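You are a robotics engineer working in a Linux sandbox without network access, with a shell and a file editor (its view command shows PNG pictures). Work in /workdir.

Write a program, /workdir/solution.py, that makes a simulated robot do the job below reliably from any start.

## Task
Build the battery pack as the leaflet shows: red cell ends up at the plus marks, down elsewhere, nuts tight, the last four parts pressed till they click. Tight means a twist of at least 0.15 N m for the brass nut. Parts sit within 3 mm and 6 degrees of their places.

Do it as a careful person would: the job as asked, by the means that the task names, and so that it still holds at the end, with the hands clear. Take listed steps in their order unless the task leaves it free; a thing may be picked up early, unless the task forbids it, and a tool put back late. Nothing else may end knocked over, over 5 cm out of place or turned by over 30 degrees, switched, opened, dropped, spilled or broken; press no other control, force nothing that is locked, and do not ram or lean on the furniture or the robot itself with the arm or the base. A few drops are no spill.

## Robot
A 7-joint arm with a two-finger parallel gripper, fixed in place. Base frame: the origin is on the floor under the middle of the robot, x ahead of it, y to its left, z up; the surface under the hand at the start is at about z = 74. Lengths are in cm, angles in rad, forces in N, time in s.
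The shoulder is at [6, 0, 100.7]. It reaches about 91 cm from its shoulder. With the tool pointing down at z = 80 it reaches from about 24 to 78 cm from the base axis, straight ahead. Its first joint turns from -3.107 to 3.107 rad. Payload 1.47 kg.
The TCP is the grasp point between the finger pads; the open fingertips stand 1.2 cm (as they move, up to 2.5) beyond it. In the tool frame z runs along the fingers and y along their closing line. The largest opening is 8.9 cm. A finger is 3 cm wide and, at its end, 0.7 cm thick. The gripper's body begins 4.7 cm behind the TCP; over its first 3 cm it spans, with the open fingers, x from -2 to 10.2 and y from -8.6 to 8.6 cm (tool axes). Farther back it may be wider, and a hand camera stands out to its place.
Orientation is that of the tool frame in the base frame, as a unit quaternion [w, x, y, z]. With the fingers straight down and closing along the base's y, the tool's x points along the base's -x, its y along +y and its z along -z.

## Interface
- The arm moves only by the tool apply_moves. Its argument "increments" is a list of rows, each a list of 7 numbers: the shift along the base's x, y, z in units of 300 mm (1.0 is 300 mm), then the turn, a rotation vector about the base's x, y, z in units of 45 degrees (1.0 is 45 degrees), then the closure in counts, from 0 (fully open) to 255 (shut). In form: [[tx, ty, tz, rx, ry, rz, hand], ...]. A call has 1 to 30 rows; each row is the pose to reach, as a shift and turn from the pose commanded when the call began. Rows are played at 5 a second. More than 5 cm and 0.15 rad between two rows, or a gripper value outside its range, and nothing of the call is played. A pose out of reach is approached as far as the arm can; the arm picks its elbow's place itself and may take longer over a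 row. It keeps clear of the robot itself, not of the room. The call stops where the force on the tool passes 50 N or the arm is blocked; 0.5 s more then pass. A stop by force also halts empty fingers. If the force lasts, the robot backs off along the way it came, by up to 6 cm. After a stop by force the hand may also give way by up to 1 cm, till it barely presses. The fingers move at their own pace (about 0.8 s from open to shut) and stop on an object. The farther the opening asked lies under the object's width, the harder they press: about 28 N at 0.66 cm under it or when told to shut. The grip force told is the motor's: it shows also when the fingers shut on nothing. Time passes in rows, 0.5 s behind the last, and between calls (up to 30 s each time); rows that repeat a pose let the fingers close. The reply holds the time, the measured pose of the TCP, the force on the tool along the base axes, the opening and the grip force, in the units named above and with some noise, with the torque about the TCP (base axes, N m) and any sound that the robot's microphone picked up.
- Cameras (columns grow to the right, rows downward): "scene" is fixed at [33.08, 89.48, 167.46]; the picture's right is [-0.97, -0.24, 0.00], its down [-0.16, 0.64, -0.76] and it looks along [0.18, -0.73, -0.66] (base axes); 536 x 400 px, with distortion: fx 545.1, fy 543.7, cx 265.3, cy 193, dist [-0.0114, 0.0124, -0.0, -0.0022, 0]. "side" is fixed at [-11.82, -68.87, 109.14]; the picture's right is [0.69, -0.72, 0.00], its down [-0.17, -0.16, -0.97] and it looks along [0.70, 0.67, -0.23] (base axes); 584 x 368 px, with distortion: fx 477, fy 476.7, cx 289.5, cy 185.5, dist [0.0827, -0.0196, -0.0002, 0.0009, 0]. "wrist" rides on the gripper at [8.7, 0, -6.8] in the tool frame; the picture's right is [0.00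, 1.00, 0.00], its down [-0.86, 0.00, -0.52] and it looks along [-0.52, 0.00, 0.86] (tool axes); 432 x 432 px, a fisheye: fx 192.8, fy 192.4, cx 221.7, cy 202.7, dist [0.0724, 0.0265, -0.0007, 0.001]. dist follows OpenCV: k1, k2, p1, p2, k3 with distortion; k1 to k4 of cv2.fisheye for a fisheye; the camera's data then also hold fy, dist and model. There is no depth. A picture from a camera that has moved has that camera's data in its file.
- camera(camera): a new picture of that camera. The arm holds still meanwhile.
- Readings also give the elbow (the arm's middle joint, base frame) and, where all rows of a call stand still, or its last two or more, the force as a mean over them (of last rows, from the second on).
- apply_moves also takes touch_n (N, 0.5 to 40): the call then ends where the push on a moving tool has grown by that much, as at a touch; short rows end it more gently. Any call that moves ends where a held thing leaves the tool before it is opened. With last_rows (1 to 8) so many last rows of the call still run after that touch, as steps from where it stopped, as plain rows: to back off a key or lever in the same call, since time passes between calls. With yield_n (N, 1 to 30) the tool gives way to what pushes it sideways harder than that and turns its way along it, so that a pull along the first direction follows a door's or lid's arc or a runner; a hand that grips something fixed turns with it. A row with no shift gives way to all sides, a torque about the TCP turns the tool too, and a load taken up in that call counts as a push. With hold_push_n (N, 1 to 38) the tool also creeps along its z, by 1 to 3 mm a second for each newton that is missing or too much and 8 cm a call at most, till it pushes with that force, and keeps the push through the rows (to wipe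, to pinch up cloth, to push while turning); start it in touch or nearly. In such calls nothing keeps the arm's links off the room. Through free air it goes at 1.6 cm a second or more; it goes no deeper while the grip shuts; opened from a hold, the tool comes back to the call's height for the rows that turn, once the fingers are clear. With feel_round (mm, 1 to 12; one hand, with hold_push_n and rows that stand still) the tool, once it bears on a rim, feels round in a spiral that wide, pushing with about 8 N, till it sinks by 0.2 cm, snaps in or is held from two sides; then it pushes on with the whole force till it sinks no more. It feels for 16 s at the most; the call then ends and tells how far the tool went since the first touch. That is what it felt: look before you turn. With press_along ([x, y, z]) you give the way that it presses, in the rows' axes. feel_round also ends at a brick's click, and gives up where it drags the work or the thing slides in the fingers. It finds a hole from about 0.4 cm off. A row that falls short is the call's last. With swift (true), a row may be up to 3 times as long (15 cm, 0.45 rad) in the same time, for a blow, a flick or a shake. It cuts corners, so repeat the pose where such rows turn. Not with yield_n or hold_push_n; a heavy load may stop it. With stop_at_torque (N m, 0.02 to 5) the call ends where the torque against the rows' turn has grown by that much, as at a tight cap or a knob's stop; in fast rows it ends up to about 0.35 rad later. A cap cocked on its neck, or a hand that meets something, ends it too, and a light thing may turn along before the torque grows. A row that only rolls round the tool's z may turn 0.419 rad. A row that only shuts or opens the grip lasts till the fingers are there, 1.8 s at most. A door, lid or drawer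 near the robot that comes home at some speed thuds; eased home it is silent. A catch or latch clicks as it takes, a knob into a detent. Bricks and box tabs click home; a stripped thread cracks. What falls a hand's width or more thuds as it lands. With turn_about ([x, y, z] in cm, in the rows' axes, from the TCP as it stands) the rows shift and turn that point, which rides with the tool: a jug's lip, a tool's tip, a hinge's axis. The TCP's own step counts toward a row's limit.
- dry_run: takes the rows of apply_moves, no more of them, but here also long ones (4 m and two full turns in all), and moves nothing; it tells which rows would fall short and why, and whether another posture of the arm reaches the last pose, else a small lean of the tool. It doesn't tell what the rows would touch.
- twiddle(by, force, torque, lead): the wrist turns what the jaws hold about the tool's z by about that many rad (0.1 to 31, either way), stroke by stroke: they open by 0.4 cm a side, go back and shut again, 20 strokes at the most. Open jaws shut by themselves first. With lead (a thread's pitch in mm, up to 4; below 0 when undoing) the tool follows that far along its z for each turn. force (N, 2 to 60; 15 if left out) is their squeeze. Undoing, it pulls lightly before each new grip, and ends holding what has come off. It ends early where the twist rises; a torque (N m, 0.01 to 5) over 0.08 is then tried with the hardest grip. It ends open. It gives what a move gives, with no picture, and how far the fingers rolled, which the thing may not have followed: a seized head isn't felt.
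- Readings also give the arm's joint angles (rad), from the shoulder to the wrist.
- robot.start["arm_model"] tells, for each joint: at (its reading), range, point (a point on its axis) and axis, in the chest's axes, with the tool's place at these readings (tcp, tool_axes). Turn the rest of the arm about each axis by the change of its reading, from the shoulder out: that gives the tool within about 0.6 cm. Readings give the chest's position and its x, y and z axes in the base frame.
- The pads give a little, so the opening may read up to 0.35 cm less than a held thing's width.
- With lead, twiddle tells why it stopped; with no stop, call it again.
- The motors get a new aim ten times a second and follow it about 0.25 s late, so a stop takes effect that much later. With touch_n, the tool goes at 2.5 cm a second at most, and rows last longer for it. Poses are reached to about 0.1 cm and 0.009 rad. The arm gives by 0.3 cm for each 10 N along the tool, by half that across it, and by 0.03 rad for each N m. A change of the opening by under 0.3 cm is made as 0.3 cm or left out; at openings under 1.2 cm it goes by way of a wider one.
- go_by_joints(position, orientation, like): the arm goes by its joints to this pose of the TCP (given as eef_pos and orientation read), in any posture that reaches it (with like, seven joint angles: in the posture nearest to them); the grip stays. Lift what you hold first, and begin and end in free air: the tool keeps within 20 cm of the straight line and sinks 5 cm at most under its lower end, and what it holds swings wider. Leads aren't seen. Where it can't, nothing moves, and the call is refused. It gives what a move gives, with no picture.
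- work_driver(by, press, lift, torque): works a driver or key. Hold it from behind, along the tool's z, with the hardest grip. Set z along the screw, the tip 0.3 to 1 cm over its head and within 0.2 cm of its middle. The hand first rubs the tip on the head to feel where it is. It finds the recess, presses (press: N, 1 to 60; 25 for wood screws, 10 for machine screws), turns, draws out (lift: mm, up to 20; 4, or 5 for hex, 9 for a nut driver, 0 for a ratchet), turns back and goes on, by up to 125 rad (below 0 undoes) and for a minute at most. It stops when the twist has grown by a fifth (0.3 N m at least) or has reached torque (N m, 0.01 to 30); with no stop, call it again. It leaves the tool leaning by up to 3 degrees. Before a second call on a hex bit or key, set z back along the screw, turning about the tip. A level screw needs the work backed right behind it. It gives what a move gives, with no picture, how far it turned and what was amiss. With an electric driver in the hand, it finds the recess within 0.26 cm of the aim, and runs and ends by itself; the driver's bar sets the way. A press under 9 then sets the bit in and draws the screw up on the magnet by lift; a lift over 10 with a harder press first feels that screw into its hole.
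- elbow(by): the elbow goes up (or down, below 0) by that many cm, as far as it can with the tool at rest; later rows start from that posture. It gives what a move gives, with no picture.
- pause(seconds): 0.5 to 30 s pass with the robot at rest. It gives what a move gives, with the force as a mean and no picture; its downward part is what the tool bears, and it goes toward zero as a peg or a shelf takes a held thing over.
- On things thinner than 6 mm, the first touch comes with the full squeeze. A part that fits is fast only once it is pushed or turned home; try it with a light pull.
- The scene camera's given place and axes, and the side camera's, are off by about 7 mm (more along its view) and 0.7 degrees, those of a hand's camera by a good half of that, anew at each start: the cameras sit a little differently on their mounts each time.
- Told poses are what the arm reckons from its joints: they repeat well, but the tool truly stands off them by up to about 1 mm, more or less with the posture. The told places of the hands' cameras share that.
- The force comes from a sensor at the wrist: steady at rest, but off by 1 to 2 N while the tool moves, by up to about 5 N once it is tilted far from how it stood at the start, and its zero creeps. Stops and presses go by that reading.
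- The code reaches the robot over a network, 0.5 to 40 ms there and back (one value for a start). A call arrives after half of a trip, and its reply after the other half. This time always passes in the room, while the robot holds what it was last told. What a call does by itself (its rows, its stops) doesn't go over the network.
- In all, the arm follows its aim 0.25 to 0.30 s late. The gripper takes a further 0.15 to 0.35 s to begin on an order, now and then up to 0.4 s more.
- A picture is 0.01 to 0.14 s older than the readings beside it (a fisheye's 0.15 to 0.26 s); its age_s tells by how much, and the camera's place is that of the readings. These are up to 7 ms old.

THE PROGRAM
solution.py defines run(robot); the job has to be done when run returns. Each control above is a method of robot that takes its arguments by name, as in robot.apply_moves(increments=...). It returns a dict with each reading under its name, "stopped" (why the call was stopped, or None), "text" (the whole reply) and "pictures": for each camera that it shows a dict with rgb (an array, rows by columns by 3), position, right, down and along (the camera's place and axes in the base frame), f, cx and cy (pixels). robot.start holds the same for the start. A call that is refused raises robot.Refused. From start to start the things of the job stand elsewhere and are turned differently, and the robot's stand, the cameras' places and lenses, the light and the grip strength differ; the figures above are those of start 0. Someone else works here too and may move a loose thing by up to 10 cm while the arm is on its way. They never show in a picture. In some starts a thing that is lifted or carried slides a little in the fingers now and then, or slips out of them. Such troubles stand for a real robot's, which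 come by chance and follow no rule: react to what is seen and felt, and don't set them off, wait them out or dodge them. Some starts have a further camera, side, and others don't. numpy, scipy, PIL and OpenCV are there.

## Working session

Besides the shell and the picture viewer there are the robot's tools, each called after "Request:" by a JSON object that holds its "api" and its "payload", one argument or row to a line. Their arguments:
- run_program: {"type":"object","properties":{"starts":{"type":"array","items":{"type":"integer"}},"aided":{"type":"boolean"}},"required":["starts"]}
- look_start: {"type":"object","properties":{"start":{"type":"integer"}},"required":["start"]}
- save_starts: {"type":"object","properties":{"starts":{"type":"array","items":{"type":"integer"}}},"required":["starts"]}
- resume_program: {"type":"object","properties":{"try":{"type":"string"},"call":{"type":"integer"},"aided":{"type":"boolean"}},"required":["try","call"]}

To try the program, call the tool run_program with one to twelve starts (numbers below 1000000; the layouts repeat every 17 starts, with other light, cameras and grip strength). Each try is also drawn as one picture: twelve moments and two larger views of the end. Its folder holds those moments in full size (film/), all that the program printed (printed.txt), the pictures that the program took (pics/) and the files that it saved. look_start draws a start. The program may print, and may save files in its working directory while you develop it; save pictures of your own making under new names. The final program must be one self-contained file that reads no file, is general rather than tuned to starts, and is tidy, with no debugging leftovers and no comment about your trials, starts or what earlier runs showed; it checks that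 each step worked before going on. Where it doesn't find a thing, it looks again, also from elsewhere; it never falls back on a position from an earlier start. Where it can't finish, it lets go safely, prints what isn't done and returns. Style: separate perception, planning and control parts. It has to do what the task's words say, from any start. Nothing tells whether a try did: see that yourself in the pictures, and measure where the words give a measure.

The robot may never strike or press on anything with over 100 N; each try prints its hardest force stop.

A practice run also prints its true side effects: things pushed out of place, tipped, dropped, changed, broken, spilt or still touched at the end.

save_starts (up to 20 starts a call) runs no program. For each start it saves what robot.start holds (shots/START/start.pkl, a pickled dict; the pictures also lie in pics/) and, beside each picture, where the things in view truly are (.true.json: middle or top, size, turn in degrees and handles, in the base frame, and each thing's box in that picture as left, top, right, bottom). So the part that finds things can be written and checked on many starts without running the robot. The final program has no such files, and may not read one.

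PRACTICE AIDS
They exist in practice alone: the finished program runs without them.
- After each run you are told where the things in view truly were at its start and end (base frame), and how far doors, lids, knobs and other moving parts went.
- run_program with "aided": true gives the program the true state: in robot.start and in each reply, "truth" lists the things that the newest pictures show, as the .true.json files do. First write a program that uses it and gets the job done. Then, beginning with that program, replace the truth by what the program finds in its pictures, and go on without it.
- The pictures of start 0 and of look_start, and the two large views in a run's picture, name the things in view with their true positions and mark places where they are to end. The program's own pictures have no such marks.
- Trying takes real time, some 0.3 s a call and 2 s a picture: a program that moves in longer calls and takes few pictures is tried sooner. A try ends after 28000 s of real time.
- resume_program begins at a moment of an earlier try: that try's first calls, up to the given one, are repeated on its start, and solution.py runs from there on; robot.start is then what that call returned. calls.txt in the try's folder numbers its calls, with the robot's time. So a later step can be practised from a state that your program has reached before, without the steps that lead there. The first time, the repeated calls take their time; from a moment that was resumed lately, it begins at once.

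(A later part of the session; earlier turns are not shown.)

```bash
cd /workdir && cat src/00_head.py src/10_kit.py src/20_vision.py
```

```text
"""Builds the battery pack of the leaflet: cells, contact plate, nuts, circuit board, case, cap and fuse.

The file has five parts: geometry, the shapes of the kit, perception, planning and control.
Lengths are in cm, angles in rad, forces in N; poses are 4 x 4 matrices in the robot's base frame.
"""
import functools
import itertools
from dataclasses import dataclass, field

import cv2
import numpy as np
from numpy.linalg import inv, norm
from scipy.spatial.transform import Rotation

# ======================================================================================================
# Geometry
# ======================================================================================================

X, Y, Z = np.eye(3)


def vec(*values):
    return np.array(values, float)


def unit(v):
    return v / (norm(v, axis=-1, keepdims=True) + 1e-12)


def wrap(angle):
    return (angle + np.pi) % (2 * np.pi) - np.pi


def rot(rotvec):
    rotvec = np.array(rotvec, float)
    return Rotation.from_rotvec(rotvec.reshape(-1, 3)).as_matrix().reshape(*rotvec.shape, 3)


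def rotvec_of(matrix):
    return Rotation.from_matrix(matrix).as_rotvec()


def about(axis, angles):
    """Rotation matrices about an axis, one for each angle."""
    return rot(np.multiply.outer(angles, axis))


def pose(position=(0, 0, 0), rotation=np.eye(3)):
    T = np.zeros(np.broadcast_shapes(np.shape(position)[:-1], rotation.shape[:-2]) + (4, 4))
    T[..., :3, :3], T[..., :3, 3], T[..., 3, 3] = rotation, position, 1
    return T


def turn(axis, angles):
    return pose(rotation=about(axis, angles))


def apply(T, points):
    """Points moved by a pose, or by each pose of a stack."""
    if T.ndim == 2:
        return np.asarray(points, float) @ T[:3, :3].T + T[:3, 3]
    return points @ T[..., :3, :3].swapaxes(-1, -2) + T[..., None, :3, 3]


def moved(T, shift=(0, 0, 0), rotvec=(0, 0, 0)):
    """T shifted along, and turned in place about, the base's axes."""
    return pose(T[..., :3, 3] + shift, rot(rotvec) @ T[..., :3, :3])


def difference(T, start):
    """Shift and rotation vector that take `start` to T."""
    return np.r_[T[:3, 3] - start[:3, 3], rotvec_of(T[:3, :3] @ start[:3, :3].T)]


def apart(T, other):
    """The distance and the angle between two poses."""
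    return norm(difference(T, other).reshape(2, 3), axis=1)


def angle_between(a, b):
    return np.arctan2(norm(np.cross(a, b), axis=-1), (a * b).sum(-1))


def swing(a, b):
    """Rotation vector of the shortest turn from direction a to direction b."""
    return unit(np.cross(a, b)) * angle_between(a, b)[..., None]


def heading(v):
    return np.arctan2(v[..., 1], v[..., 0])


def spaced(low, high, step):
    return np.linspace(low, high, max(2, int(np.ceil((high - low) / step)) + 1))


class Box:
    """A block along its owner's axes. `look` names its colour; without one it is not searched for."""

    def __init__(self, x, y, z, look=None):
        spans = [(-s / 2, s / 2) if np.isscalar(s) else sorted(s) for s in (x, y, z)]
        self.low, self.high = np.array(spans, float).T
        self.look = look

    def outline(self, eye, step):
        """Points of the outline seen from `eye`, with the directions along it and out of it."""
        facing = [eye < self.low, eye > self.high]
        ends = [self.low, self.high]
        rows = [np.zeros((0, 9))]
        for k, a, b in itertools.product(range(3), (0, 1), (0, 1)):
            i, j = (k + 1) % 3, (k + 2) % 3
            length = self.high[k] - self.low[k]
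            count = int(length / step)
            if facing[a][i] != facing[b][j] and count:
                edge = np.zeros((count, 9))
                edge[:, k] = self.low[k] + length * (np.arange(count) + 1) / (count + 1)
                edge[:, [i, j, 3 + k, 6 + i, 6 + j]] = ends[a][i], ends[b][j], 1, 2 * a - 1, 2 * b - 1
                rows.append(edge)
        return np.vstack(rows)

    def hides(self, eye, points):
        way = points - eye
        way[np.abs(way) < 1e-9] = 1e-9
        margin = np.minimum(0.01, (self.high - self.low) / 2)
        a, b = (self.low + margin - eye) / way, (self.high - margin - eye) / way
        enter, leave = np.minimum(a, b).max(1), np.maximum(a, b).min(1)
        return (enter < leave) & (enter < 1) & (leave > 0)

    def distance(self, points):
        beyond = np.maximum(self.low - points, points - self.high)
        return norm(np.maximum(beyond, 0), axis=-1) + np.minimum(beyond.max(-1), 0)

    def surface(self, step):
        grid = np.stack(np.meshgrid(*[spaced(a, b, step) for a, b in zip(self.low, self.high)]), -1).reshape(-1, 3)
        return grid[self.distance(grid) > -1e-6]


class Rod:
    """A cylinder along its owner's z; with no length it is a disc that is seen from the `side` only."""

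    def __init__(self, diameter, z, look=None, at=(0, 0), side=1):
        self.radius, self.at, self.look, self.side = diameter / 2, vec(*at), look, side
        self.z = (z, z) if np.isscalar(z) else sorted(z)

    def outline(self, eye, step):
        count = max(10, int(2 * np.pi * self.radius / step))
        angles = np.arange(count) * 2 * np.pi / count
        radial = np.c_[np.cos(angles), np.sin(angles), np.zeros(count)]
        axis = vec(*self.at, 0)
        rim = axis + self.radius * radial
        if self.z[0] == self.z[1]:
            disc = np.c_[rim + self.z[0] * Z, np.cross(Z, radial), radial]
            return disc[unit(eye - disc[:, :3])[:, 2] * self.side > 0.3]
        wall_seen = ((eye - rim) * radial).sum(1) > 0
        rows = []
        for z, sign in zip(self.z, (-1, 1)):
            edge = np.c_[rim + z * Z, np.cross(Z, radial), radial + sign * Z]
            rows.append(edge[wall_seen != ((eye[2] - z) * sign > 0)])
        away = norm(eye[:2] - self.at)
        if away > self.radius:
            heights = spaced(*self.z, step / unit(vec(away, eye[2] - np.mean(self.z)))[0])[1:-1]
            for sign in (-1, 1):
                out = rot(Z * (heading(eye - axis) + sign * np.arccos(self.radius / away)))[:, 0]
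                line = np.tile(np.r_[axis + self.radius * out, Z, out], (len(heights), 1))
                line[:, 2] = heights
                rows.append(line)
        return np.vstack(rows)

    def hides(self, eye, points):
        if self.z[0] == self.z[1]:
            return np.zeros(len(points), bool)
        way = points - eye
        way[np.abs(way) < 1e-9] = 1e-9
        off = eye[:2] - self.at
        square, along = (way[:, :2] ** 2).sum(1), way[:, :2] @ off
        root = np.sqrt(np.maximum(along ** 2 - square * (off @ off - (self.radius - 0.01) ** 2), 0))
        a, b = (self.z[0] + 0.01 - eye[2]) / way[:, 2], (self.z[1] - 0.01 - eye[2]) / way[:, 2]
        enter = np.maximum((-along - root) / square, np.minimum(a, b))
        leave = np.minimum((-along + root) / square, np.maximum(a, b))
        return (enter < leave) & (enter < 1) & (leave > 0)

    def distance(self, points):
        across = norm(points[..., :2] - self.at, axis=-1) - self.radius
        along = np.maximum(self.z[0] - points[..., 2], points[..., 2] - self.z[1])
        return np.hypot(np.maximum(across, 0), np.maximum(along, 0)) + np.minimum(np.maximum(across, along), 0)

    def surface(self, step):
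        angles = spaced(0, 2 * np.pi, min(0.8, step / self.radius))[:-1]
        ring = self.at + self.radius * np.c_[np.cos(angles), np.sin(angles)]
        rings = [np.c_[ring, np.full(len(ring), z)] for z in spaced(*self.z, step)]
        return np.vstack(rings + [[[*self.at, z] for z in self.z]])


class Shape:
    """A rigid thing made of boxes and rods."""

    def __init__(self, *solids):
        self.solids = solids
        self.points = np.vstack([s.surface(0.7) for s in solids])
        self.middle = (self.points.min(0) + self.points.max(0)) / 2
        self.radius = norm(self.points - self.middle, axis=1).max()

    def hides(self, eye, points):
        return np.any([s.hides(eye, points) for s in self.solids], axis=0)

    def distance(self, points):
        return np.min([s.distance(points) for s in self.solids], axis=0)

    def outline(self, eye, step):
        """The unhidden outline rows of all coloured solids, and the index of the solid of each row."""
        parts = [(i, s.outline(eye, step)) for i, s in enumerate(self.solids) if s.look]
        rows = np.vstack([r for _, r in parts])
        owner = np.concatenate([np.full(len(r), i) for i, r in parts])
        free = ~self.hides(eye, rows[:, :3])
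        return rows[free], owner[free]


# ======================================================================================================
# The shapes of the hand and of the kit
# ======================================================================================================

FULL_OPENING = 8.87
CAMERA_IN_TOOL = pose((8.626, 0.043, -6.747), rot((-0.426, -0.426, 1.5283)))


def finger_reach(opening):
    """How far the fingertips stand beyond the TCP; they swing on links of 5.5 cm."""
    return float(np.sqrt(5.5 ** 2 - (opening / 2 - 0.9) ** 2) - 3.0)


def finger_pair(x, y, z, look=None):
    return [Box(x, (side * y[0], side * y[1]), z, look) for side in (-1, 1)]


@functools.cache
def finger_pads(opening):
    """The pads as the hand camera sees them; the plain boxes mask where they meet their links."""
    half, tip = opening / 2 + 0.035, finger_reach(opening) - 0.1
    return Shape(*finger_pair(3.0, (half, half + 0.74), (tip - 3.3, tip), "dark"),
                 *finger_pair(4.0, (half + 0.4, half + 2), (-6, tip - 1.9)),
                 *finger_pair(4.0, (half - 0.5, half + 2), (-6, tip - 3.1)))


@functools.cache
def hand_screen(opening):
    """What the hand hides from its own camera, with a small margin."""
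    half, tip = opening / 2, finger_reach(opening)
    return Shape(Box(8, 12, (-14, -4.9)),
                 *finger_pair(3.4, (half - 0.05, half + 0.9), (tip - 4.5, tip + 0.15)),
                 *finger_pair(2.2, (half, half + 1.8), (tip - 4.5, tip - 1.5)),
                 *finger_pair(3.4, (half - 1.0, half + 2.8), (-6, tip - 4.0)),
                 *finger_pair(2.0, (0, half + 7), (-8, tip - 5.6)))


POCKETS = [(2.35 * column, y) for y in (1.3, -1.3) for column in range(-2, 3)]
STUDS = [(-6.6, 0), (6.6, 0)]

# The holder's frame lies on the bench: x to the right as seen from the front, y to the back.
HOLDER = Shape(Box(16.15, 5.5, (1.7, 3.1)), Box(22.4, 11.4, (0, 1.68)), Box(16.9, 6.2, (1.7, 1.7), "grey"),
               *[Rod(2.07, 3.1, "dark", at) for at in POCKETS],
               *[Rod(0.5, (3.1, 9.45), "grey", at) for at in STUDS])
CELL = Shape(Rod(1.76, (-3.25, 1.95), "blue"), Rod(1.76, (1.95, 3.18), "red"),
             Rod(0.67, 3.2, "white"), Rod(1.47, -3.25, "bright", side=-1))
PLATE = Shape(Box(15.38, 4.89, (0, 0.6), "white"), *[Rod(0.66, 0.6, "dark", at) for at in STUDS],
              *[Rod(0.6, (0.6, 1.7), at=(x, 0)) for x in (-3.3, 3.3)])
NUT = Shape(Rod(2.16, (-0.75, 0.75), "yellow"), Rod(0.6, 0.75, "dark"), Rod(0.6, -0.75, "dark", side=-1))
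BOARD = Shape(Box(8.2, 4.02, (0, 0.2), "green"), Box(2.9, 2.0, (0.2, 1.3)), Box(2.88, 1.98, (1.3, 1.3), "bright"),
              *[Box((x - 0.33, x + 0.33), (y - 0.33, y + 0.33), (0.2, 0.2), "red")
                for x in (-3.5, 3.5) for y in (-1.4, 1.4)])
CASE = Shape(Box(16.63, 5.95, (0, 8.63), "green"), Box((-0.46, 2.86), 2.34, (8.63, 10.02), "grey"),
             Box((-6.78, -3.22), 1.58, (8.63, 10.0), "grey"), Box((-6.39, -3.61), 0.52, (10.0, 10.0), "dark"))
CAP = Shape(Box(4.0, 3.03, (0, 1.62), "red"))
FUSE = Shape(Box(2.88, 0.8, (1.25, 3.33), "yellow"),
             *[Box((x - 0.42, x + 0.42), 0.1, (0, 1.25), "white") for x in (-0.8, 0.8)])


# ======================================================================================================
# Perception: pictures, and fitting shapes to their edges
# ======================================================================================================

BENCH_TINT = vec(1.24, 1.0, 0.72)


def likeness(look, rgb):
    """How much colours look like the named one; it falls across the outline of a thing of that colour."""
    r, g, b = np.moveaxis(np.log(np.maximum(rgb, 0) + 12), -1, 0)
    if look == "red":
        return np.minimum(r - g, 0.9)
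    if look == "blue":
        return b - r
    if look == "green":
        return g - 0.7 * r - 0.3 * b
    if look == "yellow":
        return np.minimum(1.5 * g - 0.5 * r - b, 1.0)
    if look == "white":
        return b - 0.75 * r
    if look == "grey":
        return 0.7 * b - r
    return (r + g + b) / (-3 if look == "dark" else 3)


class Mount:
    """What is known of one camera: its true pose relative to the told one, and its colour balance."""

    def __init__(self):
        self.offset = np.eye(4)
        self.gain = np.ones(3)


class View:
    """One picture with its camera. A picture of the hand camera also knows the hand's pose and opening."""

    def __init__(self, picture, mount, tool=None, opening=None):
        axes = np.array([picture["right"], picture["down"], picture["along"]], float).T
        self.told = pose(picture["position"], rot(rotvec_of(axes)))
        self.mount, self.tool, self.opening = mount, tool, opening
        self.focal = vec(picture["f"], picture.get("fy", picture["f"]))
        self.centre = vec(picture["cx"], picture["cy"])
        self.dist = np.array(picture.get("dist", np.zeros(5)), float)
        self.fisheye = picture.get("model") == "fisheye"
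        self.image = cv2.GaussianBlur(np.asarray(picture["rgb"], np.float32), (0, 0), 0.6)

    @property
    def pose(self):
        return self.told @ self.mount.offset

    @property
    def eye(self):
        return self.pose[:3, 3]

    def project(self, points):
        x, y, z = np.moveaxis(apply(inv(self.pose), points), -1, 0)
        k = self.dist
        if self.fisheye:
            radius = np.hypot(x, y) + 1e-12
            angle = np.arctan2(radius, z)
            scale = angle * np.polyval([*k[3::-1], 1], angle ** 2) / radius
            u, v = x * scale, y * scale
        else:
            x, y = np.clip([x, y] / np.maximum(z, 1e-3), -1.2, 1.2)
            square = x * x + y * y
            scale = np.polyval([k[4], k[1], k[0], 1], square)
            u = x * scale + 2 * k[2] * x * y + k[3] * (square + 2 * x * x)
            v = y * scale + k[2] * (square + 2 * y * y) + 2 * k[3] * x * y
        return np.stack([u, v], -1) * self.focal + self.centre

    def in_frame(self, pixels, border=4):
        size = vec(*self.image.shape[1::-1])
        inside = ((pixels > border) & (pixels < size - 1 - border)).all(-1)
        if self.fisheye:
            inside &= norm((pixels - self.centre) / self.focal, axis=-1) < 1.15
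        return inside

    def colours(self, pixels):
        grid = pixels.astype(np.float32)
        found = cv2.remap(self.image, grid[..., 0], grid[..., 1], cv2.INTER_CUBIC, borderMode=cv2.BORDER_REPLICATE)
        return found * self.mount.gain.astype(np.float32)

    def sees(self, points, others=(), with_hand=True):
        """Which points are in the frame and hidden neither by the hand nor by the (shape, pose) pairs."""
        seen = self.in_frame(self.project(points))
        if with_hand and self.tool is not None:
            others = [*others, (hand_screen(self.opening), self.tool)]
        eye = self.eye
        rays = unit(points - eye)
        for shape, T in others:
            if (norm(np.cross(apply(T, shape.middle) - eye, rays), axis=1) < shape.radius).any():
                back = inv(T)
                seen &= ~shape.hides(apply(back, eye), apply(back, points))
        return seen


@dataclass
class Edges:
    """Outline points of a shape in one view, matched to the picture."""
    points: np.ndarray     # in the base frame
    slopes: np.ndarray     # pixels outward for each cm that a point moves
    misses: np.ndarray     # pixels outward from a point to the edge in the picture
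    weights: np.ndarray    # 0 where no edge was found
    owners: np.ndarray     # index of the solid


def match_edges(view, shape, T, reach, others=(), with_hand=True):
    """Search the picture across the shape's outline, up to `reach` pixels to each side."""
    eye = apply(inv(T), view.eye)
    rows, owners = shape.outline(eye, 2.5 * norm(eye - shape.middle) / view.focal[0])
    points = apply(T, rows[:, :3])
    seen = view.sees(points, others, with_hand)
    points, rows, owners = points[seen], rows[seen], owners[seen]
    if not len(points):
        return Edges(points, points, np.zeros(0), np.zeros(0), owners)
    pixels = view.project(points)
    jacobian = np.stack([view.project(points + 0.01 * axis) - pixels for axis in (X, Y, Z)], -1) / 0.01
    along, out = (np.einsum("nij,nj->ni", jacobian, rows[:, k:k + 3] @ T[:3, :3].T) for k in (3, 6))
    normals = unit(np.c_[-along[:, 1], along[:, 0]])
    normals *= np.where((normals * out).sum(1) < 0, -1, 1)[:, None]

    offsets = np.arange(-np.ceil(reach) - 2, np.ceil(reach) + 2.1, 0.5)
    strips = view.colours(pixels[:, None] + offsets[:, None] * normals[:, None])
    like = np.zeros(strips.shape[:2])
    for i in np.unique(owners):
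        like[owners == i] = likeness(shape.solids[i].look, strips[owners == i])
    change = norm(strips[:, 2:] - strips[:, :-2], axis=-1)
    before, here, after = change[:, 2:-4], change[:, 3:-3], change[:, 4:-2]
    drop = like[:, :-8] - like[:, 8:]
    strength = np.clip(drop / 0.25, 0, 1) * here / (here + 3) * ((here >= before) & (here > after))
    best = np.argmax(strength * np.exp(-0.7 * (offsets[4:-4] / reach) ** 2), axis=1)
    pick = np.arange(len(best)), best
    fine = 0.25 * (after[pick] - before[pick]) / np.maximum(2 * here[pick] - before[pick] - after[pick], 1e-6)
    weights = np.where(strength[pick] > 0.15, strength[pick], 0)
    misses = np.where(weights > 0, offsets[4:-4][best] + fine, 0)
    return Edges(points, np.einsum("ni,nij->nj", normals, jacobian), misses, weights, owners)


def robust(edges, reach):
    return edges.weights / (1 + (edges.misses / (0.35 * reach)) ** 2) ** 2


def levers(edges, origin):
    """Pixels outward for each cm of shift and each rad of turn about the origin."""
    return np.c_[edges.slopes, np.cross(edges.points - origin, edges.slopes)]


@dataclass
class Fit:
    pose: np.ndarray
    score: float           # share of the visible outline that lies on an edge of the right colour
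    count: int             # number of visible outline points


def fit_shape(views, shape, guess, slack, reaches=(8, 6, 4, 3, 2, 2), others=(), axes=np.eye(3)):
    """Move a shape from the guessed pose till its outline lies on the edges in all views.

    `slack` is how far the guess may be off along and about each of the `axes`.
    """
    frame = np.kron(np.eye(2), axes)
    stiffness = frame @ np.diag(4 / np.maximum(slack, 1e-5) ** 2) @ frame.T
    T = guess
    for reach in reaches:
        normal, pull = stiffness.copy(), stiffness @ difference(guess, T)
        for view in views:
            edges = match_edges(view, shape, T, reach, others)
            rows, weights = levers(edges, T[:3, 3]), robust(edges, reach) * min(1, (3 / reach) ** 2)
            normal += rows.T * weights @ rows
            pull += rows.T @ (weights * edges.misses)
        step = np.linalg.solve(normal, pull)
        T = moved(T, step[:3], step[3:])
    return rate_shape(views, shape, T, others)


def rate_shape(views, shape, T, others=()):
    matches = [match_edges(view, shape, T, 2, others) for view in views]
    hits = np.concatenate([(e.weights > 0) * np.exp(-(e.misses / 1.3) ** 4) for e in matches])
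    return Fit(T, float(hits.sum() / (len(hits) + 2)), len(hits))


def calibrate(views, holder):
    """Find how the hand camera sits on its mount, from the fingers and the holder; returns the holder's pose."""
    mount = views[0].mount
    stiffness = np.diag(1 / vec(2, 2, 2, 0.001, 0.001, 0.2, 0.5, 0.5, 0.5, 0.02, 0.02, 0.02) ** 2)
    guess = holder
    for reach in (9, 8, 6, 5, 4, 4, 3, 3, 2, 2, 2, 2):
        normal = stiffness.copy()
        pull = stiffness @ np.r_[difference(guess, holder), difference(np.eye(4), mount.offset)]
        for view in views:
            to_camera = np.kron(np.eye(2), view.pose[:3, :3])
            for shape, T, share in ((HOLDER, holder, 1.0), (finger_pads(view.opening), view.tool, 0.3)):
                edges = match_edges(view, shape, T, reach, with_hand=shape is HOLDER)
                rows = np.c_[levers(edges, T[:3, 3]) * (shape is HOLDER), -levers(edges, view.eye) @ to_camera]
                weights = share * robust(edges, reach)
                normal += rows.T * weights @ rows
                pull += rows.T @ (weights * edges.misses)
        step = np.linalg.solve(normal, pull)
        holder = moved(holder, step[:3], step[3:6])
        mount.offset = mount.offset @ pose(step[6:9], rot(step[9:]))
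    return holder
```

```bash
cd /workdir && cat src/30_find.py src/40_plan.py src/50_arm.py; cat dev/e14.py dev/mk.sh dev/sv.py dev/mont.py dev/fitdim.py
```

```text
# ======================================================================================================
# Perception: finding things on the bench
# ======================================================================================================

NOMINAL_BENCH = 74.0


def tints(rgb):
    """Red over green, green over blue and brightness, all as logarithms."""
    r, g, b = np.moveaxis(np.log(np.maximum(rgb, 0) + 6), -1, 0)
    return r - g, g - b, (r + g + b) / 3


def balance_colours(view):
    """Set the camera's gains so that the bench, which fills most of the picture's middle, has its usual tint."""
    rows, columns = view.image.shape[:2]
    middle = view.image[rows // 5:rows * 3 // 5, columns // 4:columns * 3 // 4].reshape(-1, 3) + 1
    warmth = middle[:, 0] / middle[:, 2]
    bench = middle[np.abs(warmth / np.percentile(warmth, 60) - 1) < 0.1]
    view.mount.gain = BENCH_TINT / np.median(bench / bench[:, 1:2], axis=0)


class Raster:
    """A level grid of points over a rectangle in the xy plane of a frame."""

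    def __init__(self, frame, x, y, step):
        self.frame, self.corner, self.step = frame, vec(x[0], y[0]), step
        columns, rows = np.meshgrid(np.arange(*x, step), np.arange(*y, step))
        self.points = apply(frame, np.stack([columns, rows, 0 * rows], -1))

    def place(self, cell, yaw=0.0, height=0.0):
        """The pose at a (column, row) of the grid."""
        return self.frame @ pose((*(self.corner + self.step * vec(*cell)), height), rot(Z * yaw))

    def picture(self, view, height):
        """The view's colours at the grid's points, lifted by `height`, and where they are in the frame."""
        pixels = view.project(self.points + Z * height)
        return view.colours(pixels), view.in_frame(pixels)


def spot_holder(view, near=(0, 0), within=95):
    """The pose of the best dark rectangle in a wooden frame, or None if the view shows no such thing."""
    raster = Raster(pose((*near, NOMINAL_BENCH)), (-within, within), (-within, within), 0.4)
    rgb, valid = raster.picture(view, 2.7)
    red, yellow, light = tints(rgb)
    wood = valid & (red > 0.12) & (red < 0.6) & (yellow > 0.2)
    if not wood.any():
        return None
    dark = valid & (red + yellow < 0.35) & (light < np.median(light[wood]) - 0.25)
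    across, down = np.meshgrid(*[np.arange(-28, 29) * raster.step] * 2)
    best, found = 0.5, None
    for yaw in np.arange(0, np.pi, np.pi / 60):
        x = np.abs(across * np.cos(yaw) + down * np.sin(yaw))
        y = np.abs(down * np.cos(yaw) - across * np.sin(yaw))
        beyond = np.maximum(x - 8.3, y - 2.95)
        inner, ring = beyond < 0, (beyond > 0.3) & (beyond < 1.8)
        score = cv2.filter2D(np.float32(dark), -1, inner / inner.sum()) * \
            cv2.filter2D(np.float32(wood), -1, ring / ring.sum())
        _, peak, _, cell = cv2.minMaxLoc(score)
        if peak > best:
            best, found = peak, raster.place(cell, yaw)
    if found is not None and found[:2, 1] @ found[:2, 3] < 0:
        found = found @ turn(Z, np.pi)
    return found


def colour_masks(rgb):
    """Which pixels have the colour of which kind of part."""
    red, yellow, light = tints(rgb)
    return {"red": (red > 0.62) & (yellow < 0.6),
            "blue": (red < 0.02) & (yellow < 0.03) & (red + yellow < -0.13),
            "green": (red < -0.02) & (yellow > 0.12),
            "yellow": (yellow > 0.42 + 0.9 * red) & (red > 0.0) & (red < 0.55),
            "white": (np.abs(red - 0.02) < 0.1) & (np.abs(yellow - 0.07) < 0.14) & (light > 4.3)}


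# ======================================================================================================
# Planning: where the arm can go
# ======================================================================================================


def downward(yaw):
    """The tool's orientation with the fingers straight down and the camera toward the heading `yaw`."""
    return about(Z, yaw) @ about(X, np.pi)


def subdivide(poses, step, angle):
    """Poses along the straight lines through the given ones, without the first."""
    dense = []
    for a, b in zip(poses, poses[1:]):
        change, count = difference(b, a), max(1, int(np.ceil((apart(b, a) / (step, angle)).max())))
        dense += [moved(a, *np.split(change * i / count, 2)) for i in range(1, count + 1)]
    return dense


class Reach:
    """The arm's reach, and tool poses as stances: bearing, radius, height, side lean, outward lean, spin.

    The spin is that of the last joint, reversed. Ways are straight lines between stances, so they never
    cross the joint's end, where the camera would point at the robot.
    """

    def __init__(self, start):
        model = start["arm_model"]
        shoulder, elbow, wrist = np.array(model["point"])[[1, 3, 5]]
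        self.shoulder = shoulder @ np.array(start["chest axes"]) + start["chest position"]
        self.length = norm(elbow - shoulder) + norm(wrist - elbow)
        offset = np.array(model["tool_axes"]) @ (wrist - model["tcp"])
        self.wrist_back, self.wrist_aside = -offset[2], norm(offset[:2])

    def bearing(self, points):
        return heading(points - self.shoulder)

    def radius(self, points):
        return norm((points - self.shoulder)[..., :2], axis=-1)

    def stance(self, T):
        position = T[..., :3, 3]
        local = about(Z, -self.bearing(position)) @ T[..., :3, :3]
        lean = swing(-Z, local[..., 2])
        spin = heading((rot(-lean) @ local)[..., 0])
        return np.stack([self.bearing(position), self.radius(position), position[..., 2],
                         lean[..., 0], -lean[..., 1], spin], -1)

    def tool(self, bearing, radius, height, side=0.0, lean=0.0, spin=0.0):
        foot = pose(self.shoulder * (1, 1, 0), about(Z, bearing))
        return foot @ pose((radius, 0, height), rot((side, -lean, 0)) @ downward(spin))

    def flange(self, T):
        """The point of the tool's axis that lies level with the wrist."""
        return T[..., :3, 3] - self.wrist_back * T[..., :3, 2]

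    def spare(self, T):
        """By how much the arm could stretch farther."""
        out = self.flange(T) - self.shoulder
        along, across = (out * T[..., :3, 2]).sum(-1), norm(np.cross(out, T[..., :3, 2]), axis=-1)
        return self.length - np.hypot(along, across - self.wrist_aside)

    def effort(self, T):
        """How awkward poses are for the arm; infinite for those that it should not try."""
        _, radius, _, side, lean, spin = np.moveaxis(self.stance(T), -1, 0)
        tilt, wound, spare = np.hypot(side, lean), np.abs(spin) + np.abs(side), self.spare(T)
        cost = 1.5 * tilt ** 2 + side ** 2 + 0.015 * wound ** 3 + 0.2 * np.maximum(3 - spare, 0)
        return np.where((tilt < 1.06) & (wound < 2.6) & (spare > 0.7) & (spare < 44) & (radius > 22), cost, np.inf)

    def way(self, start, last_joint, goal):
        """Poses from the start, where the last joint has the given angle, to the goal."""
        a, b = self.stance(start), self.stance(goal)
        a[5] = wrap(a[5] + last_joint) - last_joint
        count = int(np.ceil(max(abs(b[0] - a[0]) / 0.25, norm(b[3:] - a[3:]) / 0.5, 1)))
        return [self.tool(*stance) for stance in np.linspace(a, b, count + 1)]


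# ======================================================================================================
# Control: the arm
# ======================================================================================================


class Trouble(Exception):
    """A step did not go as planned."""


class Arm:
    """Moves to absolute poses and keeps the newest readings."""

    def __init__(self, robot):
        self.robot = robot
        self.mount = Mount()
        self.closure = 0
        self.clicks = 0
        self.note(robot.start)

    def note(self, reading):
        w, x, y, z = reading["orientation"]
        self.tool = pose(reading["eef_pos"], Rotation.from_quat([x, y, z, w]).as_matrix())
        self.opening = reading["gripper_width"]
        self.force = vec(*reading["contact_force"])
        self.joints = vec(*reading["joint angles"])
        self.clicks += any(sound in str(reading.get("heard")) for sound in ("snap", "click"))
        return reading

    def call(self, control, **arguments):
        try:
            return self.note(getattr(self.robot, control)(**arguments))
        except self.robot.Refused as refusal:
            raise Trouble(f"{control} was refused: {refusal}") from refusal

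    def play(self, changes, **options):
        """One call with rows of shift and turn; returns why it stopped, or None."""
        rows = [[*(c[:3] / 30).tolist(), *(c[3:] / (np.pi / 4)).tolist(), self.closure] for c in changes]
        return self.call("apply_moves", increments=rows, **options)["stopped"]

    def follow(self, waypoints, step=3.0, **options):
        """Go through the waypoints in straight lines, `step` cm a row; returns whether a touch ended that."""
        poses = subdivide([self.tool, *waypoints], step, 0.13)
        while poses:
            rows = subdivide([self.tool, *poses[:25]], 4.5, 0.145)
            stopped = self.play([difference(T, self.tool) for T in rows], **options)
            if stopped and "as much as was asked" in stopped:
                return True
            if stopped or (apart(rows[-1], self.tool) > (0.7, 0.05)).any():
                raise Trouble(stopped or "the arm fell short of its aim")
            poses = poses[25:]
        return False

    def feel_to(self, T, step=0.1):
        """Go slowly toward a pose; returns whether something was touched on the way."""
        return self.follow([T], step, touch_n=4)

    def settle(self, T):
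        """Take out the small error that is left after a move."""
        for _ in range(3):
            if (apart(T, self.tool) < (0.055, 0.006)).all():
                return
            self.follow([T])

    def set_opening(self, opening):
        closure = int(np.clip(round((9.0 - opening) / 0.0356), 0, 255)) if opening else 255
        if closure != self.closure:
            self.closure = closure
            self.play([np.zeros(6)])

    def press(self, line, limit=42):
        """Push straight down from a touch till something clicks or the force reaches the limit, and ease off.

        Under load the arm gives sideways too, so each step steers the tool back onto the pose `line`.
        """
        clicks, rest = self.clicks, self.force
        drift, total = np.zeros(6), np.zeros(6)
        for count in range(16):
            load = self.force - rest
            if self.clicks > clicks or norm(load) > limit - 1.5:
                break
            error = (difference(line, self.tool) + np.r_[0.02 * load, 0, 0, 0]) * (1, 1, 0, 1, 1, 1)
            step = error + drift - np.r_[Z * min(0.35, 0.05 * (limit - norm(load))), 0, 0, 0]
            drift, total = drift + 0.5 * error * (count > 0), total + step
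            if self.play([step]):
                return
        self.play([-total * share for share in (0.25, 0.5, 0.75, 1)])

    def picture(self, camera):
        return self.robot.camera(camera=camera)["pictures"][camera]

    def look(self):
        view = View(self.picture("wrist"), self.mount, opening=round(self.opening, 2))
        view.tool = view.told @ inv(CAMERA_IN_TOOL)
        return view
import pickle
def run(robot):
    a=Arm(robot); R=Reach(robot.start); log=[]
    def snap(tag):
        p=a.picture('wrist'); log.append((tag,{'gripper_width':a.opening,'joints':a.joints},p))
    def go(T): a.follow(R.way(a.tool,a.joints[6],T)[1:],4)
    v=View(robot.start['pictures']['scene'],Mount()); balance_colours(v); H=spot_holder(v); b=R.bearing(H[:3,3])
    a.follow([moved(a.tool,Z*max(0,105-a.tool[2,3]))]); go(R.tool(b,45,105)); print(a.joints); a.call('elbow',by=20); print(a.joints)
    for spin,tilt,z in [(0,0,98),(2.3,.3,91),(.8,.3,90),(-.8,0,90),(-2.3,.3,90)]:
        Q=downward(b+spin)@rot(Y*tilt); look=Q@vec(-.35,0,.93); off=Q@vec(8.6,0,-6.75); C=H[:3,3]+Z*3
        go(pose(C-look*(z+off[2]-C[2])/-look[2]-off,Q)); snap('cal')
    print(a.joints); a.follow([moved(a.tool,Z*8)])
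    for r,lean,angs in [(42,0,np.linspace(-.8,.8,5)),(56,.3,np.linspace(.7,-.7,5)),(72,.35,np.linspace(-.55,.55,5))]:
        for an in angs:
            go(R.tool(b+an,r,104,lean=lean)); snap('survey')
        print(a.joints)
    pickle.dump(log,open('log.pkl','wb'))
#!/bin/sh
# core.py = all of src; solution.py = core + optional dev tail
cd /workdir; cat src/*.py > dev/core.py
from fitdim import *
import os,json,glob
def survey(s):
    V=load(f'../runs/006_start{s}/log.pkl'); balance_colours(V[8])
    for v in V: v.opening=round(v.o['gripper_width'],2)
    f=f'/tmp/cal{s}.pkl'
    if not os.path.exists(f):
        H=spot_holder(V[8],V[8].eye[:2],30); H=calibrate(V[8:],H); print(s,H[:3,3],rate_shape(V[8:],HOLDER,H).score,V[0].mount.gain); pickle.dump((H,V[0].mount.offset),open(f,'wb'))
    H,V[0].mount.offset=pickle.load(open(f,'rb'))
    T={}
    for f in glob.glob(f'../shots/{s}/pics/*.true.json'):
        for t in json.load(open(f))['things']: T[tuple(t['centre'])]=t
    return V,H,list(T.values())
if __name__=='__main__':
    ims=[];im2=[]
    for s,i in [(0,7),(4,6),(12,7),(5,5)]:
        V,H,_=survey(s); v=V[i]; rgb=v.image*v.mount.gain; M=colour_masks(rgb); o=np.zeros(rgb.shape,np.uint8)
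        for k,c in dict(red=(0,0,255),blue=(255,80,0),green=(0,200,0),yellow=(0,255,255),white=(255,255,255)).items(): o[M[k]]=c
        ims.append(np.clip(rgb,0,255).astype(np.uint8)[:250,50:390,::-1]); im2.append(o[:250,50:390])
    mont(ims+im2,4,1.45)
import sys,cv2,numpy as np
def mont(ims,cols,scale=1.5,labels=None,out='/tmp/m.png'):
    o=[]
    for i,im in enumerate(ims):
        im=cv2.resize(im,None,fx=scale,fy=scale,interpolation=cv2.INTER_CUBIC)
        if o and im.shape!=o[0].shape: im=cv2.resize(im,o[0].shape[1::-1])
        if labels: cv2.putText(im,str(labels[i]),(5,18),0,0.6,(0,255,255),2)
        o.append(im)
    while len(o)%cols: o.append(o[0]*0)
    cv2.imwrite(out,np.vstack([np.hstack(o[i:i+cols]) for i in range(0,len(o),cols)]))
if __name__=='__main__':
    cols=int(sys.argv[1]); sc=float(sys.argv[2]); fs=sys.argv[3:]
    mont([cv2.imread(f) for f in fs],cols,sc,[f.split('/')[-1][:-4] for f in fs])
from core import *
import pickle
from mont import mont
np.set_printoptions(precision=3,suppress=True,linewidth=200)
NOM=pose([8.626,0.043,-6.747],rot([-0.426,-0.426,1.5283]))
def load(path):
    m=Mount(); out=[]
    for tag,o,p in pickle.load(open(path,'rb')):
        v=View(p,m,None,round(o['gripper_width'],1)); v.tool=v.told@inv(NOM); v.tag=tag; v.o=o; out.append(v)
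    im=out[0].image[40:230,80:350].reshape(-1,3); t=np.median(im/(im[:,1:2]+1e-3),0); m.gain=BENCH_TINT/t
    return out
def remap_pts(s0,s1,P):
    if isinstance(s0,Box):
        f=(P-s0.low)/np.maximum(s0.high-s0.low,1e-9); f[:,s0.high-s0.low<1e-8]=0; return s1.low+f*(s1.high-s1.low)
    Q=P.copy(); Q[:,:2]=s1.at+(P[:,:2]-s0.at)*s1.radius/s0.radius
    f=(P[:,2]-s0.z[0])/(s0.z[1]-s0.z[0]) if s0.z[1]>s0.z[0] else 0
    Q[:,2]=s1.z[0]+f*(s1.z[1]-s1.z[0]); return Q
def fitdims(views,make,dims,T,slack,mount=False,reaches=(6,5,4,3,3,2,2,2,1.5,1.5),dslack=.3,hand=False):
    keys=list(dims); d0=np.array([dims[k] for k in keys],float); d=d0.copy(); T0=T; n=len(d)
    for reach in reaches:
        S=np.diag(1/np.r_[np.maximum(slack,1e-5),[.5]*3+[.02]*3 if mount else [1e-5]*6,[dslack]*n]**2)
        A=S.copy(); b=S@np.r_[difference(T0,T),np.zeros(6),d0-d]; res=[]
        for v in views:
            mk=lambda d: make(**dict(zip(keys,d)),**({'w':v.o['gripper_width']} if hand else {}))
            sh=mk(d); Tv=v.tool if hand else T
            e=match_edges(v,sh,Tv,reach,with_hand=not hand); w=robust(e,reach)
            if not len(w): continue
            L=levers(e,v.eye); R=v.pose[:3,:3]
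            J=[levers(e,T[:3,3]),-L[:,:3]@R,-L[:,3:]@R]; P=apply(inv(Tv),e.points)
            for k in range(n):
                s2=mk(d+1e-3*np.eye(n)[k]); Q=P.copy()
                for i in np.unique(e.owners): Q[e.owners==i]=remap_pts(sh.solids[i],s2.solids[i],P[e.owners==i])
                J.append((((Q-P)@Tv[:3,:3].T)*e.slopes).sum(1)[:,None]/1e-3)
            J=np.hstack(J); A+=J.T*w@J; b+=J.T@(w*e.misses); res.append(np.median(np.abs(e.misses[w>0])) if (w>0).any() else 9)
        x=np.linalg.solve(A,b); T=moved(T,x[:3],x[3:6]); d=d+x[12:]
        if mount: views[0].mount.offset=views[0].mount.offset@pose(x[6:9],rot(x[9:12]))
    sd=np.sqrt(np.diag(np.linalg.inv(A)))
    print('pose',T[:3,3],'yaw %.2f tilt %.1f'%(np.degrees(heading(T[:3,0])),np.degrees(angle_between(T[:3,2],Z))),'res',np.round(res,2))
    if mount: print('mount(tool)',(NOM@views[0].mount.offset)[:3,3],np.degrees(rotvec_of(views[0].mount.offset[:3,:3])),sd[6:9])
    print(' '.join('%s=%.3f(%.2f)'%(k,a,s) for k,a,s in zip(keys,d,sd[12:])))
    return dict(zip(keys,d)),T
def draw(v,items,size=480,reach=2,with_hand=True,gamma=.7,box=None):
    px=np.vstack([v.project(apply(T,s.points)) for s,T in items]); px=np.clip(px,0,v.image.shape[1])
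    c=(px.min(0)+px.max(0))/2; h=max(np.ptp(px,axis=0).max()/2+8,20)
    if box: c,h=np.array(box[:2]),box[2]
    k=size/(2*h); M=np.array([[k,0,size/2-k*c[0]],[0,k,size/2-k*c[1]]])
    im=cv2.warpAffine(v.image,M,(size,size),flags=cv2.INTER_CUBIC); im=(255*(np.clip(im,0,255)/255)**gamma).astype(np.uint8)[...,::-1].copy()
    for s,T in items:
        e=match_edges(v,s,T,reach,with_hand=with_hand)
        for p,w,m in zip(v.project(e.points),e.weights,e.misses):
            q=M@[*p,1]; cv2.circle(im,(int(q[0]*8),int(q[1]*8)),7,(0,255,0) if w>0 and abs(m)<1 else (0,255,255) if w>0 else (255,0,255),-1,cv2.LINE_AA,3)
    return im
def rect(v,T,x,y,z,s=40,gamma=.55):
    gx,gy=np.meshgrid(np.arange(x[0],x[1],1/s),np.arange(y[1],y[0],-1/s))
    im=v.colours(v.project(apply(T,np.stack([gx,gy,gx*0+z],-1))))
    im=(255*(np.clip(im,0,255)/255)**gamma).astype(np.uint8)[...,::-1].copy()
    for a in range(int(np.ceil(x[0])),int(x[1])+1):
        for b in range(int(np.ceil(y[0])),int(y[1])+1):
            cv2.circle(im,(int((a-x[0])*s),int((y[1]-b)*s)),2 if a%5==0 and b==0 else 1,(255,255,0),-1)
    return im
def load16(n):
    V=load(f'../runs/{n}_start16/log.pkl'); m=vec(0.34285,-0.10218,0.20387,0.00563,0.00264,-0.00114); V[0].mount.offset=pose(m[:3],rot(m[3:]))
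    for v in V: v.opening=round(v.o['gripper_width'],2)
    return V,pose([62.627,-6.958,73.955],rot(Z*np.radians(-89.76)))
def raw(v): return np.clip(v.image*v.mount.gain,0,255).astype(np.uint8)[...,::-1]
```

```bash
cd /workdir && python dev/mont.py 3 1.0 shots/{0,1,2,4,8,9}/pics/000_scene.png && cat shots/0/pics/000_scene.true.json | head -c 3000; cat dev/x.py
```

```text
{"time_s": 0.0, "things": [{"name": "battery cell", "centre": [45.0, 12.5, 77.2], "size": [1.8, 1.8, 6.5], "yaw": 169.0, "tilt": 0, "foot_top_z": [74.0, 80.5], "box": [289, 261, 299, 288]}, {"name": "battery cell", "centre": [61.7, 12.3, 77.8], "size": [1.8, 1.8, 6.5], "yaw": 90.0, "tilt": 180, "foot_top_z": [74.6, 81.1], "box": [215, 245, 225, 266]}, {"name": "battery cell", "centre": [72.6, 8.0, 77.2], "size": [1.8, 1.8, 6.5], "yaw": 136.0, "tilt": 0, "foot_top_z": [74.0, 80.5], "box": [175, 223, 185, 240]}, {"name": "battery cell", "centre": [61.7, 16.7, 77.8], "size": [1.8, 1.8, 6.5], "yaw": 90.0, "tilt": 180, "foot_top_z": [74.6, 81.1], "box": [208, 259, 218, 280]}, {"name": "battery cell", "centre": [70.5, 16.7, 77.8], "size": [1.8, 1.8, 6.5], "yaw": 90.0, "tilt": 0, "foot_top_z": [74.6, 81.1], "box": [169, 251, 180, 273]}, {"name": "battery cell", "centre": [80.8, 14.2, 77.2], "size": [1.8, 1.8, 6.5], "yaw": -18.0, "tilt": 0, "foot_top_z": [74.0, 80.5], "box": [129, 235, 141, 261]}, {"name": "battery cell", "centre": [74.9, 16.7, 77.8], "size": [1.8, 1.8, 6.5], "yaw": 90.0, "tilt": 180, "foot_top_z": [74.6, 81.1], "box": [150, 247, 161, 268]}, {"name": "battery cell", "centre": [57.3, 12.3, 77.8], "size": [1.8, 1.8, 6.5], "yaw": 90.0, "tilt": 0, "foot_top_z": [74.6, 81.1], "box": [235, 248, 243, 269]}, {"name": "battery cell", "centre": [70.5, 12.3, 77.8], "size": [1.8, 1.8, 6.5], "yaw": 90.0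, "tilt": 180, "foot_top_z": [74.6, 81.1], "box": [176, 237, 187, 257]}, {"name": "battery cell", "centre": [55.6, 23.7, 77.2], "size": [1.8, 1.8, 6.5], "yaw": -17.0, "tilt": 0, "foot_top_z": [74.0, 80.5], "box": [226, 292, 236, 318]}, {"name": "contact plate", "centre": [48.2, -31.1, 74.8], "size": [15.4, 4.9, 1.7], "yaw": 111.0, "tilt": 0, "foot_top_z": [74.0, 75.7], "box": [302, 146, 329, 182]}, {"name": "brass nut", "centre": [82.6, 7.7, 74.7], "size": [2.2, 2.2, 1.5], "yaw": -63.0, "tilt": 0, "foot_top_z": [74.0, 75.5], "box": [136, 229, 147, 239]}, {"name": "brass nut", "centre": [80.5, -2.8, 74.7], "size": [2.2, 2.2, 1.5], "yaw": 158.0, "tilt": 0, "foot_top_z": [74.0, 75.5], "box": [162, 202, 172, 212]}, {"name": "circuit board", "centre": [86.9, -32.0, 75.9], "size": [8.2, 4.0, 1.3], "yaw": 121.0, "tilt": 21, "foot_top_z": [74.0, 77.8], "box": [176, 127, 194, 146]}, {"name": "pack case", "centre": [45.9, -4.3, 77.0], "size": [16.7, 6.0, 10.1], "yaw": -174.0, "tilt": 90, "foot_top_z": [74.0, 80.0], "box": [268, 196, 342, 245]}, {"name": "blade fuse", "centre": [49.8, 11.7, 74.4], "size": [2.9, 0.9, 3.4], "yaw": -70.0, "tilt": 90, "foot_top_z": [74.0, 74.9], "box": [264, 270, 281, 283]}]}
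import pickle,time
np.set_printoptions(precision=3,suppress=True,linewidth=200)
STD={'stopped','text','time_s','eef_pos','orientation','contact_force','ft_torque','gripper_width','grasp_force','joint angles','elbow',"joints allow a turn about the tool's z of",'chest position','chest axes','truth','pictures'}
def say(a,tag):
    o=a.reading; print(tag,'t',o['time_s'],'p',o['eef_pos'],'F',o['contact_force'],'w',o['gripper_width'],'g',o['grasp_force'],(o['stopped'] or '')[:70],{k:v for k,v in o.items() if k not in STD and not k.startswith(('stopped in','hardest','stops so'))} or '')
def quat(R):
    x,y,z,w=Rotation.from_matrix(R).as_quat(); return [float(v) for v in (w,x,y,z)]
def truth(a,name):
    return [t for t in a.robot.camera(camera='scene')['truth'] if name in t['name']]
def yawof(T): return heading(T[:3,0])
def goto(a,T,h=96):
    y0,y1=yawof(a.tool),yawof(T); up=a.tool.copy(); up[2,3]=max(h,up[2,3]); ov=T.copy(); ov[2,3]=max(h,T[2,3])
    mid=[pose((up[:3,3]+ov[:3,3])/2,downward((y0+y1)/2))] if abs(y0-y1)>2.5 else []
    s=a.follow([up,*mid,ov,T])
    if s: print('STOP',s)
def settle(a,T,n=3,show=False):
    for i in range(n):
        e=difference(T,a.tool)
        if show: print('  err',e)
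        if np.linalg.norm(e[:3])<.025 and np.linalg.norm(e[3:])<.003: break
        a.play([T])
def setup(robot,H):
    a=Arm(robot); a.follow([moved(a.tool,Z*(108-a.tool[2,3]))])
    a.note(robot.go_by_joints(position=[50,0,108],orientation=quat(downward(0)),like=[0,0,0,1.5,0,1.5,0]))
    V=[]
    for yaw,tilt,z in [(2.4,.3,91),(.8,.3,98),(-.8,0,90),(-2.4,.3,90)]:
        R=downward(yaw)@rot(Y*tilt); look=R@vec(-.35,0,.93); off=R@vec(8.6,0,-6.75); C=H[:3,3]+Z*3
        goto(a,pose(C-look*(z+off[2]-C[2])/-look[2]-off,R),90); V.append(a.look())
    H=calibrate(V,H); print('holder',H[:3,3],np.degrees(yawof(H)),'mount',difference(a.mount.offset,np.eye(4)).round(5).tolist())
    return a,H
def resume16(robot,closure=0):
    a=Arm(robot); a.closure=closure; m=vec(0.34285,-0.10218,0.20387,0.00563,0.00264,-0.00114); a.mount.offset=pose(m[:3],rot(m[3:]))
    return a,pose([62.627,-6.958,73.955],rot(Z*np.radians(-89.76)))
LOG=[]
def snap(a,tag):
    r=a.robot.camera(camera='wrist'); p=r['pictures']['wrist']; LOG.append((tag,{**{k:v for k,v in a.reading.items() if k!='pictures'},'truth':r.get('truth')},p)); pickle.dump(LOG,open('log.pkl','wb'))
    v=View(p,a.mount,opening=round(a.opening,2)); v.tool=v.told@inv(CAMERA_IN_TOOL); return v
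def tr(a,name):
    print('  truth',[(t['centre'],t['yaw'],t['tilt'],t['foot_top_z']) for t in truth(a,name)])
def unwind(a):
    j=a.reading['joint angles'][6]
    a.follow([moved(a.tool,rotvec=Z*j/2),moved(a.tool,rotvec=Z*j)])
def push(a,H,inh,forces=(3,10,20,30,38),way=-Z):
    for f in forces:
        a.follow([moved(a.tool,way*3)],.1,touch_n=f); say(a,'push %d'%f); print('   at',apply(inv(H),(a.tool@inh)[:3,3]),a.reading['ft_torque'])
        if 'heard' in a.reading: break
```

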